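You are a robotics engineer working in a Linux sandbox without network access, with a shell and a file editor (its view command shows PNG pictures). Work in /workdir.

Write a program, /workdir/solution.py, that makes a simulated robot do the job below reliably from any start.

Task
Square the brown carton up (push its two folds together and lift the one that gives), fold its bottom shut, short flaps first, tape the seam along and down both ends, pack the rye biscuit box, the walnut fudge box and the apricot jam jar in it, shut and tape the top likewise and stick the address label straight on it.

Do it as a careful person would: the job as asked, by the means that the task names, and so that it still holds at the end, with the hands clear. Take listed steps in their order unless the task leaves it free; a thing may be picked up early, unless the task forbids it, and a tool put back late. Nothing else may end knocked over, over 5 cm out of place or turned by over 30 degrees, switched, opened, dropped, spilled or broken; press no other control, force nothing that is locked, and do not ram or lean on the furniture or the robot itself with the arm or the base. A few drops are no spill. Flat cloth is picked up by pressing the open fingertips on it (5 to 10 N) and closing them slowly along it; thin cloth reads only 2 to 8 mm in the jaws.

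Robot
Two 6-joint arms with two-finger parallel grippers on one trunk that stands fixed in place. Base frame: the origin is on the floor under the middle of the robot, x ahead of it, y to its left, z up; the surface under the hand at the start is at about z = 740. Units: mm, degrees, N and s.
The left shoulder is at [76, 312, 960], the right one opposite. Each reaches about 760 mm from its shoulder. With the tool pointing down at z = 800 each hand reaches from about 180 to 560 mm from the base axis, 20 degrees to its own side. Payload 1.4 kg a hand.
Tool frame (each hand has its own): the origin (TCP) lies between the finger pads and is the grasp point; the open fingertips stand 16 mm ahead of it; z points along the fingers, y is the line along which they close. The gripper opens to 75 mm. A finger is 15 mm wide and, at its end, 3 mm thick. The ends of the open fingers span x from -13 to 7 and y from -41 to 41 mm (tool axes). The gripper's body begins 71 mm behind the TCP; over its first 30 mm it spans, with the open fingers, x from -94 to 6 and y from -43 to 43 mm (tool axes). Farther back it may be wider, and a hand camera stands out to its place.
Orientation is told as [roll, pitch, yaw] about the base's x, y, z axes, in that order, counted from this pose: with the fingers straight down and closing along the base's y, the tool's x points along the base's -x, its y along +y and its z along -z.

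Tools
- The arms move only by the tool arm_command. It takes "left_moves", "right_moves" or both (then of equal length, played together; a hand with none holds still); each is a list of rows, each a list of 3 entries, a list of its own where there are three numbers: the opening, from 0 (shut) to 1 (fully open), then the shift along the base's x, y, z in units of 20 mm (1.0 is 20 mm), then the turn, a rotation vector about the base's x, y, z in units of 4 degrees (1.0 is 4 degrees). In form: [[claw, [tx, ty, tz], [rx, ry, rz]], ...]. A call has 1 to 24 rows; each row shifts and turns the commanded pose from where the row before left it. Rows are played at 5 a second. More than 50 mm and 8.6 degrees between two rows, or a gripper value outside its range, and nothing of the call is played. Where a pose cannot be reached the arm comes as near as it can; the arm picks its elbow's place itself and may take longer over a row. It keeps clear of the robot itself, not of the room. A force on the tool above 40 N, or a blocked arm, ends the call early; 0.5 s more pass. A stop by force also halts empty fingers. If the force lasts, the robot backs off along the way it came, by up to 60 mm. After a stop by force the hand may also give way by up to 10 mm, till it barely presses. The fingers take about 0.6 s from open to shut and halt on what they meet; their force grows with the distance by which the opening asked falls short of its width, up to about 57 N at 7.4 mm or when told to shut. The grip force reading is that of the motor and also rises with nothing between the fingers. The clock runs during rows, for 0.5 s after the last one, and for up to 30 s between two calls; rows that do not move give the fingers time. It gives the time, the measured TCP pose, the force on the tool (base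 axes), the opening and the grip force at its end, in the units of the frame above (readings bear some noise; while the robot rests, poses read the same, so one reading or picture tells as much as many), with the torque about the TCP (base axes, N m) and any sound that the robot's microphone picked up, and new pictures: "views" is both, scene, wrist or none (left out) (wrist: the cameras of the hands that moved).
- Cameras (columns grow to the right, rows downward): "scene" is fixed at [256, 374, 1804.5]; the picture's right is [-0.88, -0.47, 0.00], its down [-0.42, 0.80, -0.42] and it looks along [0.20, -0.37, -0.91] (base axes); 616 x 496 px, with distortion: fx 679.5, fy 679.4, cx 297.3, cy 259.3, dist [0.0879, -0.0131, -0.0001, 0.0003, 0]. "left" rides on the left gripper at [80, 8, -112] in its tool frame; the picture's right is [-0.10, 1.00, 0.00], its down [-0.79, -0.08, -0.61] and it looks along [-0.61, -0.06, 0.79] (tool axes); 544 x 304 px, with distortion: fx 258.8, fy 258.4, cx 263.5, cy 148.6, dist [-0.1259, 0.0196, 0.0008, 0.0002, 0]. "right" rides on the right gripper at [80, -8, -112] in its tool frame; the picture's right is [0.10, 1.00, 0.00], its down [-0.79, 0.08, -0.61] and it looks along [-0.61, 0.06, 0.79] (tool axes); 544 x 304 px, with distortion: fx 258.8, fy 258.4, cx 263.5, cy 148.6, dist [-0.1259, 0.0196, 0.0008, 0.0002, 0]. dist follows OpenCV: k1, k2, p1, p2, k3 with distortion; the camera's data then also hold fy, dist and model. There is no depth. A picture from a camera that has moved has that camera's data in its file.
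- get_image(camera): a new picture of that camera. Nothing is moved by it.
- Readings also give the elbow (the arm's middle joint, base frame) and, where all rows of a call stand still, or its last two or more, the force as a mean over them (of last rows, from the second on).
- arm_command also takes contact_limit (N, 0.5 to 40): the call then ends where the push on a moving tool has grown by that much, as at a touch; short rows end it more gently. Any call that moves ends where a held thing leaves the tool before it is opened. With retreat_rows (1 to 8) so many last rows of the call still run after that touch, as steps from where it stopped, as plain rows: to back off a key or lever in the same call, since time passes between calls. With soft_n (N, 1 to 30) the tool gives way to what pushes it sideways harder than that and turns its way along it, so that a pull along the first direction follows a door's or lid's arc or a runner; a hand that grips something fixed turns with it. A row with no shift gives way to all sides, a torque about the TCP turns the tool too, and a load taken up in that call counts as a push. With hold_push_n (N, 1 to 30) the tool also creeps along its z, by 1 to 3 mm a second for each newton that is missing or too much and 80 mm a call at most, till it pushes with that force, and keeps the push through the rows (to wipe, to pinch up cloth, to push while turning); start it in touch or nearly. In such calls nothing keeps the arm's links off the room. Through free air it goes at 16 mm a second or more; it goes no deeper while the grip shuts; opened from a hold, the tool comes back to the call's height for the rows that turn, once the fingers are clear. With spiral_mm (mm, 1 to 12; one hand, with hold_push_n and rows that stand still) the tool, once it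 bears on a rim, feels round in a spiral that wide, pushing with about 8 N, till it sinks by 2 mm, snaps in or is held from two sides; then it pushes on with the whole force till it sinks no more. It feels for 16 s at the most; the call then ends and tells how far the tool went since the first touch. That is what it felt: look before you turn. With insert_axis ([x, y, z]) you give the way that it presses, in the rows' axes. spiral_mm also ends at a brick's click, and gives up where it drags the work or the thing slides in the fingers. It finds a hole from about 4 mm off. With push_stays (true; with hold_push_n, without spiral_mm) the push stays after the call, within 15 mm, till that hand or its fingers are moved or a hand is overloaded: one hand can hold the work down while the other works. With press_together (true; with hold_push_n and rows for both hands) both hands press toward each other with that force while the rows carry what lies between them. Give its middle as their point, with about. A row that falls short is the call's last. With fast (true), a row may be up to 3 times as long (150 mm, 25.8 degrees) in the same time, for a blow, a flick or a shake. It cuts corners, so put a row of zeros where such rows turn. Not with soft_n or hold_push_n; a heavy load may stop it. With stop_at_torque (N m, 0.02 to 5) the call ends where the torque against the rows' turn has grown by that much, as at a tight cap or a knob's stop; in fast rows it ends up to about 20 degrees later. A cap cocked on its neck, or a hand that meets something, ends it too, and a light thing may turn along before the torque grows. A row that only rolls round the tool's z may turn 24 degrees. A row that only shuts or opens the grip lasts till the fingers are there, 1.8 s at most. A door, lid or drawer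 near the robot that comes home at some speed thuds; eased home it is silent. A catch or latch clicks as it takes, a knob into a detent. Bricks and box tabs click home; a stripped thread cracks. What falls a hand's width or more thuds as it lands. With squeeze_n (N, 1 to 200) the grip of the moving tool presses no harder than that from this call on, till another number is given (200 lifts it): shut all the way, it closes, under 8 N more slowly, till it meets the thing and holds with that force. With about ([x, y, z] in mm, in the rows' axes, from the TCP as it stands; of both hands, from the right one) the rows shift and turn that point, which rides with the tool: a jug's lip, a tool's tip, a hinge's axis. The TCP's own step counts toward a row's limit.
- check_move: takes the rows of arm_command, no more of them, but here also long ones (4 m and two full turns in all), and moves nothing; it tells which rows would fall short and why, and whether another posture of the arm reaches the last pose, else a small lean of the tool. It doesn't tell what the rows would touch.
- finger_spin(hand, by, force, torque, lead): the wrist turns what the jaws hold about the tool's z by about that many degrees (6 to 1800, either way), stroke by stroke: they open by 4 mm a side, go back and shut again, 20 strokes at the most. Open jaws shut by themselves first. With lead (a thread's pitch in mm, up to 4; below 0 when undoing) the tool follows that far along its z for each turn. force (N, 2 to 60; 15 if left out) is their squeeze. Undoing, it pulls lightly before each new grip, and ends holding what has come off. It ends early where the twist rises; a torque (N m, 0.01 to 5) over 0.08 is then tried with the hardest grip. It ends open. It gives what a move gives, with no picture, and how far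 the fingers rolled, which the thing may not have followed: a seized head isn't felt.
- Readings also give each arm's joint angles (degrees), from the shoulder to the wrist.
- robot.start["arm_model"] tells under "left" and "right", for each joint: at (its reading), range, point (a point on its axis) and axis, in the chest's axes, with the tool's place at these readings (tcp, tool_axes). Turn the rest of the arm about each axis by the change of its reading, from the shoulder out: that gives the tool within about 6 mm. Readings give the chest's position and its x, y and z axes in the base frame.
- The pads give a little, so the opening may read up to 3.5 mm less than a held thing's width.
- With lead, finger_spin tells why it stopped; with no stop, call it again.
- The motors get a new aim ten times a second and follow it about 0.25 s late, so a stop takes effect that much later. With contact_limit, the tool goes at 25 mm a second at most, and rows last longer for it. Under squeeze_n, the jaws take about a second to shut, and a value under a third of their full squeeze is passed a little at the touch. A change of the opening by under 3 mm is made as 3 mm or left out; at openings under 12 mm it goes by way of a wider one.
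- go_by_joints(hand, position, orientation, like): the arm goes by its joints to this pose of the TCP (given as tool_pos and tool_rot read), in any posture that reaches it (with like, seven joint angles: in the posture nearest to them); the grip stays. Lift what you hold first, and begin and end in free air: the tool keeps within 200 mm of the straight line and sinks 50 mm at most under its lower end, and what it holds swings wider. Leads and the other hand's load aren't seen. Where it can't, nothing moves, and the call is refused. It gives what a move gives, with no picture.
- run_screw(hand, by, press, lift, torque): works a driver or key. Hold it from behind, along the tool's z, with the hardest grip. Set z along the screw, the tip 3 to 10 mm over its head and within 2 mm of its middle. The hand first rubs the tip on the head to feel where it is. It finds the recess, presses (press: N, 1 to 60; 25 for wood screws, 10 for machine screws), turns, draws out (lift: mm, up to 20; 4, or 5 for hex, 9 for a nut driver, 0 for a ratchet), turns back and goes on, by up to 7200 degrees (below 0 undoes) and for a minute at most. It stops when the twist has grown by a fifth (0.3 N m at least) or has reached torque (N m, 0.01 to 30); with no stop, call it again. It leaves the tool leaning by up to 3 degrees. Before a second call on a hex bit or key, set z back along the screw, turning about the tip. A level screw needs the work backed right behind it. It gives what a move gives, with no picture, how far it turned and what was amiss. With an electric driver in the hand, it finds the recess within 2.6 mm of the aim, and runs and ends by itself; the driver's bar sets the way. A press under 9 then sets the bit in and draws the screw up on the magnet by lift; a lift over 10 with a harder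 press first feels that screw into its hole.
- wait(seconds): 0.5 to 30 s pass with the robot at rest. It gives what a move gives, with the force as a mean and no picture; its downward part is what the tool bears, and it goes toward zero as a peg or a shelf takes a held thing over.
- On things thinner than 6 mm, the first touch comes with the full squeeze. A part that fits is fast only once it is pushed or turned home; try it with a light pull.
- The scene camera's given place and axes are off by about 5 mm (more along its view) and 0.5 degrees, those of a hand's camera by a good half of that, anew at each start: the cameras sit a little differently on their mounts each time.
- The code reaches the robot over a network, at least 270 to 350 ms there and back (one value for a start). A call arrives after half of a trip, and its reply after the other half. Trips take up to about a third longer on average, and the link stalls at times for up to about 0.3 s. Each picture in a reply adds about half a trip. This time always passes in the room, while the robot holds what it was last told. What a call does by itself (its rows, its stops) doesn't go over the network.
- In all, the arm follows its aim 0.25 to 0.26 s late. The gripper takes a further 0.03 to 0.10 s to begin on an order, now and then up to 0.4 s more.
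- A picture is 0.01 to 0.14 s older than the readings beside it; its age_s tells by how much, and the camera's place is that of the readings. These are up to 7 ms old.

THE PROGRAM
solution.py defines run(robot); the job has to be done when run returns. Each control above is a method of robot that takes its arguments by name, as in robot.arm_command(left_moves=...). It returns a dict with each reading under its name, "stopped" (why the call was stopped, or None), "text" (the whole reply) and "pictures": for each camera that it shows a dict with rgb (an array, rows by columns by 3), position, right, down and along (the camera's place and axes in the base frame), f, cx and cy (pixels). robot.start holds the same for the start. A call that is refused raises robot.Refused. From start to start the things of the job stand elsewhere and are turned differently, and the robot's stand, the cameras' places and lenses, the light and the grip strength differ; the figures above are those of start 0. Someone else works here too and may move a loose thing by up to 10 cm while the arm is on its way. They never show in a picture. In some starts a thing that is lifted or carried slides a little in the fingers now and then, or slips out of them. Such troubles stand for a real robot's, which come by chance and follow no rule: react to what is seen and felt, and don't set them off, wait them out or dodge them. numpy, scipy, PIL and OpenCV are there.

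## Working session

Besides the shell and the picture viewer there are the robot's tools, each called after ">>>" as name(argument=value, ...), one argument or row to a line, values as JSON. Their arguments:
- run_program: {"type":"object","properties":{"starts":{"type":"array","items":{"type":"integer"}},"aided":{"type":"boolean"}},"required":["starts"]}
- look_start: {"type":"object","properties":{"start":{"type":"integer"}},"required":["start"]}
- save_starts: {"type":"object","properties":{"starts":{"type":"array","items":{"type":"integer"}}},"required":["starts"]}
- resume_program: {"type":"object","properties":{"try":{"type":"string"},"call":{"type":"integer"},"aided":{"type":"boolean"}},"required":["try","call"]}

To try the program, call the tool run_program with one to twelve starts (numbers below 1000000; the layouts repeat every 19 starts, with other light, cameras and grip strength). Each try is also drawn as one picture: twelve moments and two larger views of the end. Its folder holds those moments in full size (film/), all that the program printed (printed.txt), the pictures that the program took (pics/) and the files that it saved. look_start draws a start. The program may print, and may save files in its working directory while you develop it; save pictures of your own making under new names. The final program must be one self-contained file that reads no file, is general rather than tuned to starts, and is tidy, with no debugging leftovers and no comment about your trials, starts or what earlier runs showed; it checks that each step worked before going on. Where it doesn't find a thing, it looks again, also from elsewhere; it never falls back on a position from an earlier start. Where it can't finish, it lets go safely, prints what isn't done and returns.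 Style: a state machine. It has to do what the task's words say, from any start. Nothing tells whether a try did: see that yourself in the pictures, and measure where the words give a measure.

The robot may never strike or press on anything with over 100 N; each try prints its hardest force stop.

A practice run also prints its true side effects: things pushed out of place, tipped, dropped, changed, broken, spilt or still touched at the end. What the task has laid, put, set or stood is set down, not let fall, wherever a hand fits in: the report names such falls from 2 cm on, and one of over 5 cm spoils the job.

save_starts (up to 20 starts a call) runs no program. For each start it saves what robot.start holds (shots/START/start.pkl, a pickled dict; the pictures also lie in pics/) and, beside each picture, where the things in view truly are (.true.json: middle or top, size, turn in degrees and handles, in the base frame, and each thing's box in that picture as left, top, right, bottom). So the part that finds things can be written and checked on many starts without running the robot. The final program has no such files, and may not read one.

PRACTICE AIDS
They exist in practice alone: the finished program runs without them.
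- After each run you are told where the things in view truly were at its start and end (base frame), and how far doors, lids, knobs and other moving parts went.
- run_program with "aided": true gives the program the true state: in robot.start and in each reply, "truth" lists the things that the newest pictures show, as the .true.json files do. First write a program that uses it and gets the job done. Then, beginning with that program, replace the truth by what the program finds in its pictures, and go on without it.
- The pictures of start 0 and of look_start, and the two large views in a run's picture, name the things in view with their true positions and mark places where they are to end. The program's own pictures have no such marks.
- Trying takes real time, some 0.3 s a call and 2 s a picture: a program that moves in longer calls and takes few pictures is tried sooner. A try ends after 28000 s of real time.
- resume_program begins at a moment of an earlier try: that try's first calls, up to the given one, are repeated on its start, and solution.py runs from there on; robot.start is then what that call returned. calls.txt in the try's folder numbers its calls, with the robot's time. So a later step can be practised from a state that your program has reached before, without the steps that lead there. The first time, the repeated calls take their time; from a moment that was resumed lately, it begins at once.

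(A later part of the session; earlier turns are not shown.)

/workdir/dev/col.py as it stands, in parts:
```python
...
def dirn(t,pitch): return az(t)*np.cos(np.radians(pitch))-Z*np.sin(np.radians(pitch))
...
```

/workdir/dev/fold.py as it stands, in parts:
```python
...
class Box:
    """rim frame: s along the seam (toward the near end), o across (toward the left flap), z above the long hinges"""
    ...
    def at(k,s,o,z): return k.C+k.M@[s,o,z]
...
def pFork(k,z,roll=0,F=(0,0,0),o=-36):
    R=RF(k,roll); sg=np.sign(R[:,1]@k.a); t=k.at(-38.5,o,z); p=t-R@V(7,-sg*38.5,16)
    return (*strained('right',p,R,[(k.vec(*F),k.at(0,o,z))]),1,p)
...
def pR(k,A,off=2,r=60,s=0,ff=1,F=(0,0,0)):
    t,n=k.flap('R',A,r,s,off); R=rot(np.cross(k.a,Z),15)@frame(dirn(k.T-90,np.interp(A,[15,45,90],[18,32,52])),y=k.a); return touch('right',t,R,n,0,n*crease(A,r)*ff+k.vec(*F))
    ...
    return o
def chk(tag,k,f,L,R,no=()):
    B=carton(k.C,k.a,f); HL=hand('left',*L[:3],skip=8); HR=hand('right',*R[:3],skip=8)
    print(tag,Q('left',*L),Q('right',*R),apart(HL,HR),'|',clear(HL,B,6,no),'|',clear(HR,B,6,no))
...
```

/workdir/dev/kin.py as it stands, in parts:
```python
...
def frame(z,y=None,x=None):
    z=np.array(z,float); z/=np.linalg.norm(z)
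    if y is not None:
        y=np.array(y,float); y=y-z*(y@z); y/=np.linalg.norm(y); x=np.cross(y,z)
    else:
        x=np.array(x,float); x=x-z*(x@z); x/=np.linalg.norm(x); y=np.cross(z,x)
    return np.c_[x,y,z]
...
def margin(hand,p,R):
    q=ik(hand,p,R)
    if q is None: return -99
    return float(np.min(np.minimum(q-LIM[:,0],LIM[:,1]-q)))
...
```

View /workdir/v/a.png

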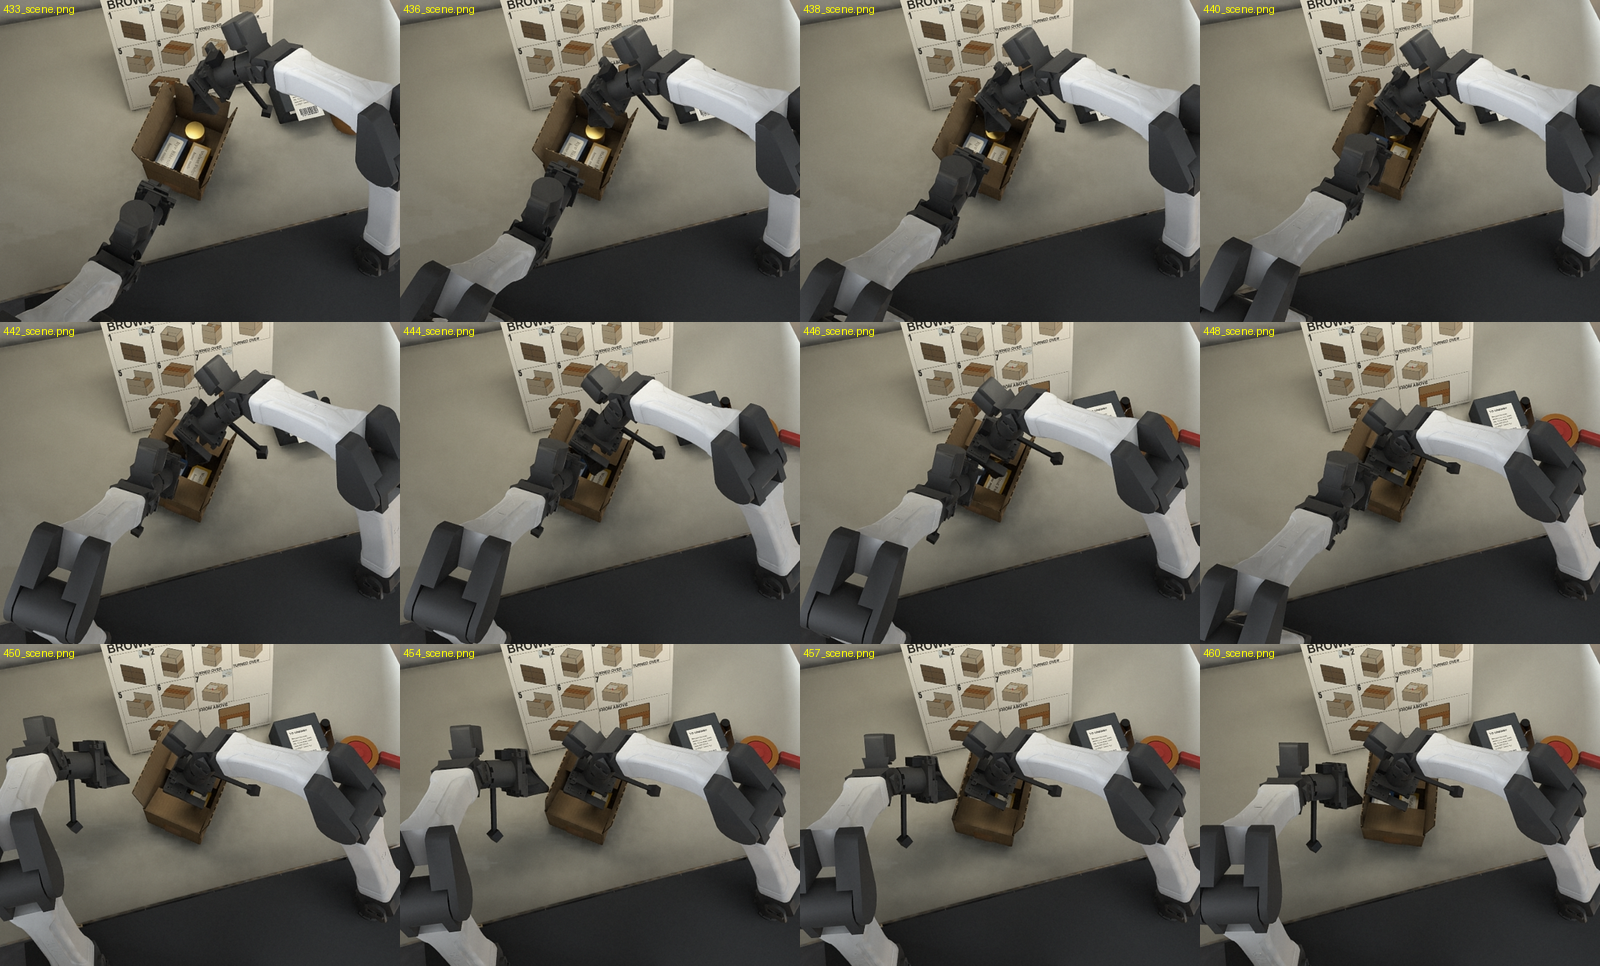

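```bash
cd /workdir/dev; python3 - <<'E'
s=open('fold.py').read()
s=s.replace("def chk(","""def pPinch(k,A,pit,back=0,g=0,dz=-5,s=88,r=54):
    M=rot(k.a,PS*A); R=M@frame(dirn(k.T+180,pit),y=k.d); p=k.at(s,77,dz)+M@Z*r-R[:,2]*back; return p,R,g,p
PS=-1
def chk(""")
open('fold.py','w').write(s)
E
cat > t.py <<'E'
from fold import *
k=Box((420,10,848),150); print((pPinch(k,45,20)[0]-k.C)@k.M)
for zh in (922,848):
 for C in ((420,-20),(420,10),(420,80),(450,80)):
  for T in (145,155,165):
    k=Box((*C,zh),T); o=f'{zh} {C} {T}: '
    for pit in (18,28,38):
        o+=f' p{pit}:'+I([margin('left',*pPinch(k,A,pit,bk)[:2]) for A,bk in ((-13,40),(-13,0),(42,0),(72,0),(40,40))])
    print(o)
k=Box((420,10,848),150)
for pit in (18,28,38):
    for A in (-13,20,42): chk(f'{pit} {A}',k,(100,100,A,-10),pPinch(k,A,pit,g=.05),pFork(k,-8),no=('fL',))
    chk(f'{pit} 72',k,(90,90,72,-10),pPinch(k,72,pit,g=.05),pR(k,-12,25),no=('fL',))
E
python3 t.py
```

```text
[88.  38.8 33.2]
922 (420, -20) 145:  p18:(23,28,24,12,19) p28:(35,38,33,27,30) p38:(48,49,44,24,43)
922 (420, -20) 155:  p18:(19,23,29,20,25) p28:(31,33,38,21,34) p38:(43,44,36,14,34)
922 (420, -20) 165:  p18:(20,23,28,17,23) p28:(30,32,27,10,24) p38:(41,41,28,9,28)
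922 (420, 10) 145:  p18:(22,26,19,9,14) p28:(34,36,28,23,25) p38:(47,47,38,27,38)
922 (420, 10) 155:  p18:(17,21,23,16,20) p28:(29,31,34,23,33) p38:(41,41,38,15,36)
922 (420, 10) 165:  p18:(17,19,31,19,25) p28:(28,29,29,11,25) p38:(39,38,30,9,28)
922 (420, 80) 145:  p18:(23,25,10,1,6) p28:(36,36,18,9,16) p38:(48,47,27,17,27)
922 (420, 80) 155:  p18:(16,18,12,7,9) p28:(28,29,22,16,21) p38:(40,39,33,20,34)
922 (420, 80) 165:  p18:(13,14,18,17,16) p28:(24,24,29,16,30) p38:(36,34,34,11,31)
922 (450, 80) 145:  p18:(28,31,14,3,10) p28:(41,41,22,14,19) p38:(52,53,31,21,30)
922 (450, 80) 155:  p18:(20,23,16,8,12) p28:(32,34,25,20,23) p38:(45,45,36,25,36)
922 (450, 80) 165:  p18:(16,18,21,16,18) p28:(27,28,32,21,31) p38:(39,39,37,14,34)
848 (420, -20) 145:  p18:(13,19,18,-9,11) p28:(23,28,26,8,21) p38:(35,38,36,24,33)
848 (420, -20) 155:  p18:(8,15,24,2,19) p28:(18,23,33,21,30) p38:(29,32,36,14,34)
848 (420, -20) 165:  p18:(8,13,28,17,23) p28:(17,21,27,10,24) p38:(27,30,28,9,28)
848 (420, 10) 145:  p18:(11,17,13,-16,6) p28:(22,26,21,1,15) p38:(34,36,30,22,27)
848 (420, 10) 155:  p18:(5,11,18,-5,12) p28:(16,20,27,17,24) p38:(27,30,38,15,36)
848 (420, 10) 165:  p18:(4,9,26,10,23) p28:(13,17,29,11,25) p38:(24,26,30,9,28)
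848 (420, 80) 145:  p18:(12,16,3,-35,-5) p28:(23,25,9,-17,4) p38:(35,35,17,4,15)
848 (420, 80) 155:  p18:(3,8,5,-23,-1) p28:(14,17,13,-1,10) p38:(26,27,23,20,22)
848 (420, 80) 165:  p18:(-2,2,11,-8,7) p28:(9,11,21,16,20) p38:(20,21,32,11,31)
848 (450, 80) 145:  p18:(18,23,9,-27,1) p28:(29,32,14,-12,8) p38:(41,42,22,5,18)
848 (450, 80) 155:  p18:(8,14,10,-19,3) p28:(19,23,18,-1,13) p38:(31,33,27,22,25)
848 (450, 80) 165:  p18:(2,8,15,-7,10) p28:(13,17,24,17,22) p38:(25,27,35,14,34)
18 -13 (20,1,161,-54,77,9)m14 (39,33,89,39,83,-20)m49 finger/finger:61 |  | 
18 20 (41,3,161,-57,107,-16)m14 (39,33,89,39,83,-20)m49 finger/finger:26 |  | 
18 42 (52,16,160,-70,124,-34)m15 (39,33,89,39,83,-20)m49 finger/finger:25 |  | 
18 72 (61,44,153,-99,138,-67)m-11 (13,4,155,-42,42,-5)m20 finger/finger:118 | finger-fN:2 finger-wN:3 | 
28 -13 (20,-4,152,-31,75,7)m23 (39,33,89,39,83,-20)m49 finger/finger:59 |  | 
28 20 (42,-2,153,-33,110,-12)m22 (39,33,89,39,83,-20)m49 finger/finger:18 |  | 
28 42 (54,11,152,-45,130,-27)m23 (39,33,89,39,83,-20)m49 finger/finger:19 |  | 
28 72 (63,39,148,-80,149,-60)m8 (13,4,155,-42,42,-5)m20 finger/finger:104 | finger-fR:0 finger-fN:2 finger-wN:4 | 
38 -13 (20,-3,142,-11,74,4)m33 (39,33,89,39,83,-20)m49 finger/finger:57 |  | 
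38 20 (43,-1,143,-13,112,-8)m32 (39,33,89,39,83,-20)m49 finger/finger:8 |  | 
38 42 (55,10,142,-22,135,-18)m33 (39,33,89,39,83,-20)m49 finger/finger:7 |  | 
38 72 (64,35,140,-55,157,-48)m21 (13,4,155,-42,42,-5)m20 finger/finger:86 | finger-fR:-2 body-fR:-1 finger-fN:3 finger-wN:4 | 
```

```bash
cd /workdir; ls; ls dev; wc -l dev/*.py; cat dev/kin.py dev/lib.py
```

```text
dev
pics
runs
shots
solution.py
st
start0
v
__pycache__
cam.py
col.py
fitk.py
flap.py
fold.py
gs.py
gun.py
kin.py
lay.py
lib.py
p.py
pinch.py
sheet.py
srch.py
t.py
tab.py
tab2.py
turn.py
x_fold.py
   29 dev/cam.py
  110 dev/col.py
   14 dev/fitk.py
   12 dev/flap.py
   66 dev/fold.py
   28 dev/gs.py
   19 dev/gun.py
   64 dev/kin.py
   13 dev/lay.py
  108 dev/lib.py
    2 dev/p.py
    8 dev/pinch.py
   22 dev/sheet.py
   62 dev/srch.py
   13 dev/t.py
   16 dev/tab.py
   13 dev/tab2.py
   15 dev/turn.py
   30 dev/x_fold.py
  644 total
import numpy as np
from scipy.spatial.transform import Rotation as Rot
R0=np.diag([-1.,1,-1])
SIDE={'left':1,'right':-1}
LIM=np.array([[-148,173],[-88,118],[2,175],[-88,88],[2,178],[-118,118]],float)
def rot(axis,deg):
    a=np.array(axis,float); return Rot.from_rotvec(a/np.linalg.norm(a)*np.radians(deg)).as_matrix()
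X,Y,Z=np.eye(3)
def rpy(r,p,y): return Rot.from_euler('xyz',[r,p,y],degrees=True).as_matrix()@R0
def to_rpy(R): return Rot.from_matrix(R@R0.T).as_euler('xyz',degrees=True)
def frame(z,y=None,x=None):
    z=np.array(z,float); z/=np.linalg.norm(z)
    if y is not None:
        y=np.array(y,float); y=y-z*(y@z); y/=np.linalg.norm(y); x=np.cross(y,z)
    else:
        x=np.array(x,float); x=x-z*(x@z); x/=np.linalg.norm(x); y=np.cross(z,x)
    return np.c_[x,y,z]
FORE=np.hypot(245,60); FA=np.degrees(np.arctan2(60,245))
def ik(hand,p,R,pts=False):
    """six joint readings, or None"""
    s=SIDE[hand]; w=np.array(p,float)-166.3*R[:,2]-44*R[:,0]-[60,300*s,960]
    a=np.degrees(np.arctan2(w[1],w[0])); Rl=rot(Z,-a)@R; z=Rl[:,2]
    yaw=np.degrees(np.arcsin(np.clip(z[1],-1,1))); pit=np.degrees(np.arctan2(-z[2],z[0]))
    Q=(rot(Y,pit)@rot(Z,yaw)).T@Rl
    roll=np.degrees(np.arctan2(Q[2,1],Q[1,1]))
    r=np.hypot(w[0],w[1])-20-74*np.cos(np.radians(pit)); h=w[2]+74*np.sin(np.radians(pit))
    d=np.hypot(r,h)
    if d>264+FORE or d<20: return None
    A=np.degrees(np.arccos((264**2+d*d-FORE**2)/(2*264*d))); B=np.degrees(np.arccos((264**2+FORE**2-d*d)/(2*264*FORE)))
    q2=90-np.degrees(np.arctan2(h,r))-A
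    fp=q2+90-B+FA
    q3=90+fp-q2; q4=pit-fp
    q=np.array([-s*a,q2,q3,q4,90+s*yaw,-s*roll])
    if pts:
        u=rot(Z,a)@X; b=np.array([60,300*s,960.])
        e=b+u*(20+264*np.sin(np.radians(q2)))+Z*264*np.cos(np.radians(q2))
        return q,dict(sh=b+20*u,el=e,j4=b+u*(20+r)+Z*h,w=b+w)
    return q
def margin(hand,p,R):
    q=ik(hand,p,R)
    if q is None: return -99
    return float(np.min(np.minimum(q-LIM[:,0],LIM[:,1]-q)))
def fk(hand,q):
    """TCP, tool axes, Jacobian (mm per rad; rad per rad)"""
    s=SIDE[hand]; o=np.array([60,300*s,960.]); ax=[];pt=[]
    R=rot(Z,-s*q[0]); ax.append(-s*Z); pt.append(o)
    o=o+R@[20,0,0]; ax.append(R@Y); pt.append(o); R=R@rot(Y,q[1])
    o=o+R@[0,0,264]; ax.append(R@Y); pt.append(o); R=R@rot(Y,q[2]-90)
    o=o+R@[245,0,60]; ax.append(R@Y); pt.append(o); R=R@rot(Y,q[3])
    o=o+R@[74,0,0]; ax.append(s*R@Z); pt.append(o); R=R@rot(Z,s*(q[4]-90))
    ax.append(-s*R@X); pt.append(o); R=R@rot(X,-s*q[5])
    R=R@np.array([[0,0,1.],[0,1,0],[-1,0,0]]); p=o+R@[44,0,166.3]
    return p,R,np.array([np.r_[np.cross(a,p-c),a] for a,c in zip(ax,pt)]).T
KP=np.array([300,280,300,15,14,11.])
def loaded(hand,p,R,F,at=None):
    """command that leaves the tool at p,R while it pushes with F (N) at the point at"""
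    q=ik(hand,p,R); J=fk(hand,q)[2]; F=np.array(F,float)
    T=np.zeros(3) if at is None else np.cross(np.array(at)-p,F)
    tau=(J[:3].T@F+J[3:].T@T)/1000
    return fk(hand,q+np.degrees(tau/KP))[:2]
if __name__=='__main__':
    np.set_printoptions(precision=1,suppress=True)
    for h,p,r in (('right',[378.1,-429.1,893.8],(10,20.2,30)),('left',[325.0, 526.2, 957.2],(-20,-10,40))):
        a=fk(h,ik(h,p,rpy(*r))); print(a[0],to_rpy(a[1]))
import numpy as np, pickle, json, warnings; warnings.simplefilter("ignore")
from kin import *
np.set_printoptions(precision=1,suppress=True,linewidth=200)
HANDS=('left','right')
def rv(R): return np.degrees(Rot.from_matrix(R).as_rotvec())
def rm(v): return Rot.from_rotvec(np.radians(v)).as_matrix()
def I(v): return '('+','.join(str(int(round(x))) for x in v)+')'
def V(*a): return np.array(a,float)
class Bot:
    def __init__(s,robot):
        s.r=robot; s.last=robot.start; s.n=0; s.verb=70; s.strict=True; s.T={}; s.grip={}; s.cmd={}; s.pics={}
        s.take(robot.start)
        for h in HANDS: s.sync(h); s.grip[h]=1. if s.last[h+'_finger_gap']>70 else 0.
        s.S={}
        try: s.cmd,s.grip,s.S,T=pickle.load(open(s.key(),'rb')); s.T={**T,**s.T}; print('state restored')
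        except Exception: pass
    def key(s): return '/workdir/st/%.1f_%s_%s.pkl'%(s.last['time_s'],I(s.pos('left')),I(s.pos('right')))
    def keep(s): pickle.dump((s.cmd,s.grip,s.S,s.T),open(s.key(),'wb'))
    def take(s,r):
        if 'left_tool_pos' in r: s.last=r
        for t in r.get('truth') or []: s.T[t['name'].replace('brown carton ','')]=t
        s.fresh={t['name'].replace('brown carton ','') for t in r.get('truth') or []}
        s.pics.update(r.get('pictures') or {})
        return r
    def pos(s,h): return V(*s.last[h+'_tool_pos'])
    def ori(s,h): return rpy(*s.last[h+'_tool_rot'])
    def F(s,h): return V(*s.last[h+'_ft_force'])
    def gap(s,h): return s.last[h+'_finger_gap']
    def sync(s,h): s.cmd[h]=(s.pos(h),s.ori(h))
    def show(s,tag='',hands=HANDS):
        o=f'[{s.n}] {tag}'
        for h in ([hands] if isinstance(hands,str) else hands): o+=f' |{h[0]} {I(s.pos(h))} e{I(s.pos(h)-s.cmd[h][0])} F{I(s.F(h))} g{s.gap(h):.0f}'
        print(o)
    def rows(s,tr,**kw):
        """tr: hand -> list of (p,R,grip)"""
        n=max(len(v) for v in tr.values()); r=None
        if hasattr(s,'guard'): s.guard(tr)
        for i in range(0,n,24):
            a={}
            for h,v in tr.items():
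                v=v+[v[-1]]*(n-len(v)); rows=[]; p,R=s.cmd[h]
                for q,Q,g in v[i:i+24]:
                    rows.append([float(g),((q-p)/20).tolist(),(rv(Q@R.T)/4).tolist()]); p,R=q,Q
                    m=margin(h,q,Q)
                    if m<0: print('  LIMIT',h,q,to_rpy(Q),ik(h,q,Q)); raise SystemExit
                a[h+'_moves']=rows; s.cmd[h]=(p,R); s.grip[h]=g
            r=s.take(s.r.arm_command(**a,**kw)); s.n+=1
            s.log(tr)
            odd=[l for l in r['text'].split('\n') if not l.startswith(('time_s','left_','right_','chest')) and 'joints allow' not in l and not l.startswith('stops so far')]
            if odd or r['stopped']: print(f'  [{s.n}] note',[l[:s.verb] for l in odd])
            if r['stopped']:
                for h in tr: s.sync(h)
                if s.strict and 'contact_limit' not in kw and 'stop_at_torque' not in kw:
                    s.keep(); s.show('STOP '+str(r['stopped'])[:150]); s.img(); raise SystemExit
                s.keep(); break
            for h in tr:
                if any(l.startswith(h+' hand out of reach') for l in odd): s.sync(h)
            s.keep()
        return r
    def log(s,tr):
        with open('log.jsonl','a') as f:
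            for h in HANDS:
                f.write(json.dumps(dict(n=s.n,h=h,moved=h in tr,stopped=bool(s.last['stopped']),cp=s.cmd[h][0].tolist(),cr=to_rpy(s.cmd[h][1]).tolist(),p=s.last[h+'_tool_pos'],r=s.last[h+'_tool_rot'],q=s.last[h+'_joint angles'],F=s.last[h+'_ft_force'],T=s.last[h+'_wrist_torque']))+'\n')
    def go(s,left=None,right=None,v=30,w=7,hold=0,**kw):
        return s.path(left=[left] if left is not None else None,right=[right] if right is not None else None,v=v,w=w,hold=hold,**kw)
    def path(s,left=None,right=None,v=30,w=7,hold=0,**kw):
        """waypoints (p,R[,grip]); None keeps"""
        W={h:x for h,x in (('left',left),('right',right)) if x is not None}
        cur={h:(*s.cmd[h],s.grip[h]) for h in W}; tr={h:[] for h in W}
        for k in range(max(len(x) for x in W.values())):
            nx={}
            for h in W:
                t=tuple(W[h][min(k,len(W[h])-1)])+(None,None)
                nx[h]=tuple(cur[h][j] if t[j] is None else (np.array(t[j],float) if j<2 else t[j]) for j in range(3))
            n=max(1,*[int(np.ceil(max(np.linalg.norm(nx[h][0]-cur[h][0])/v,np.linalg.norm(rv(nx[h][1]@cur[h][1].T))/w)-1e-6)) for h in W])
            for h in W:
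                d=rv(nx[h][1]@cur[h][1].T)
                for i in range(1,n+1): tr[h].append((cur[h][0]+(nx[h][0]-cur[h][0])*i/n,rm(d*i/n)@cur[h][1],nx[h][2]))
            cur=nx
        for h in W: tr[h]+=[tr[h][-1]]*hold
        return s.rows(tr,**kw)
    def swing(s,left=None,right=None,v=35,w=8,**kw):
        W={h:x for h,x in (('left',left),('right',right)) if x is not None}
        q={h:(ik(h,*s.cmd[h]),ik(h,*W[h][:2])) for h in W}
        for h in W:
            if margin(h,*W[h][:2])<0: print('swing LIMIT',h,q[h][1]); raise SystemExit
        n=1
        while True:
            tr={h:[fk(h,a+(c-a)*i/n)[:2] for i in range(n+1)] for h,(a,c) in q.items()}
            k=max(max(np.linalg.norm(B[0]-A[0])/v,np.linalg.norm(rv(B[1]@A[1].T))/w) for h in W for A,B in zip(tr[h],tr[h][1:]))
            if k<=1: break
            n=max(n+1,int(n*k))
        return s.rows({h:[(*x,W[h][2] if len(W[h])>2 else s.grip[h]) for x in tr[h][1:]] for h in W},**kw)
    def mv(s,h,p=None,R=None,g=None,**kw): return s.go(**{h:(p,R,g)},**kw)
    def by(s,h,d,**kw): return s.mv(h,s.cmd[h][0]+d,**kw)
    def jaw(s,h,g,**kw): return s.mv(h,g=g,hold=2,**kw)
    def img(s,c='scene'):
        r=s.take(s.r.get_image(camera=c)); s.n+=1; return r['pictures'][c]
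    def wait(s,t): r=s.take(s.r.wait(seconds=t)); s.n+=1; s.keep(); return r
    def joints(s,h,p,R,**kw):
        r=s.take(s.r.go_by_joints(hand=h,position=[float(x) for x in p],orientation=to_rpy(R).tolist(),**kw)); s.n+=1; s.cmd[h]=(np.array(p,float),R); return r
    def angles(s,tag=''):
        o=[]
        for k in sorted(s.fresh):
            t=s.T[k]
            if 'now' in t: o.append(f"{''.join(w[0] for w in k.split())}={t['now']:.0f}")
        c=s.T.get('brown carton')
        print('   ',tag,' '.join(o), I([*c['centre'],c['yaw'],c['tilt']]) if 'brown carton' in s.fresh else '')
```

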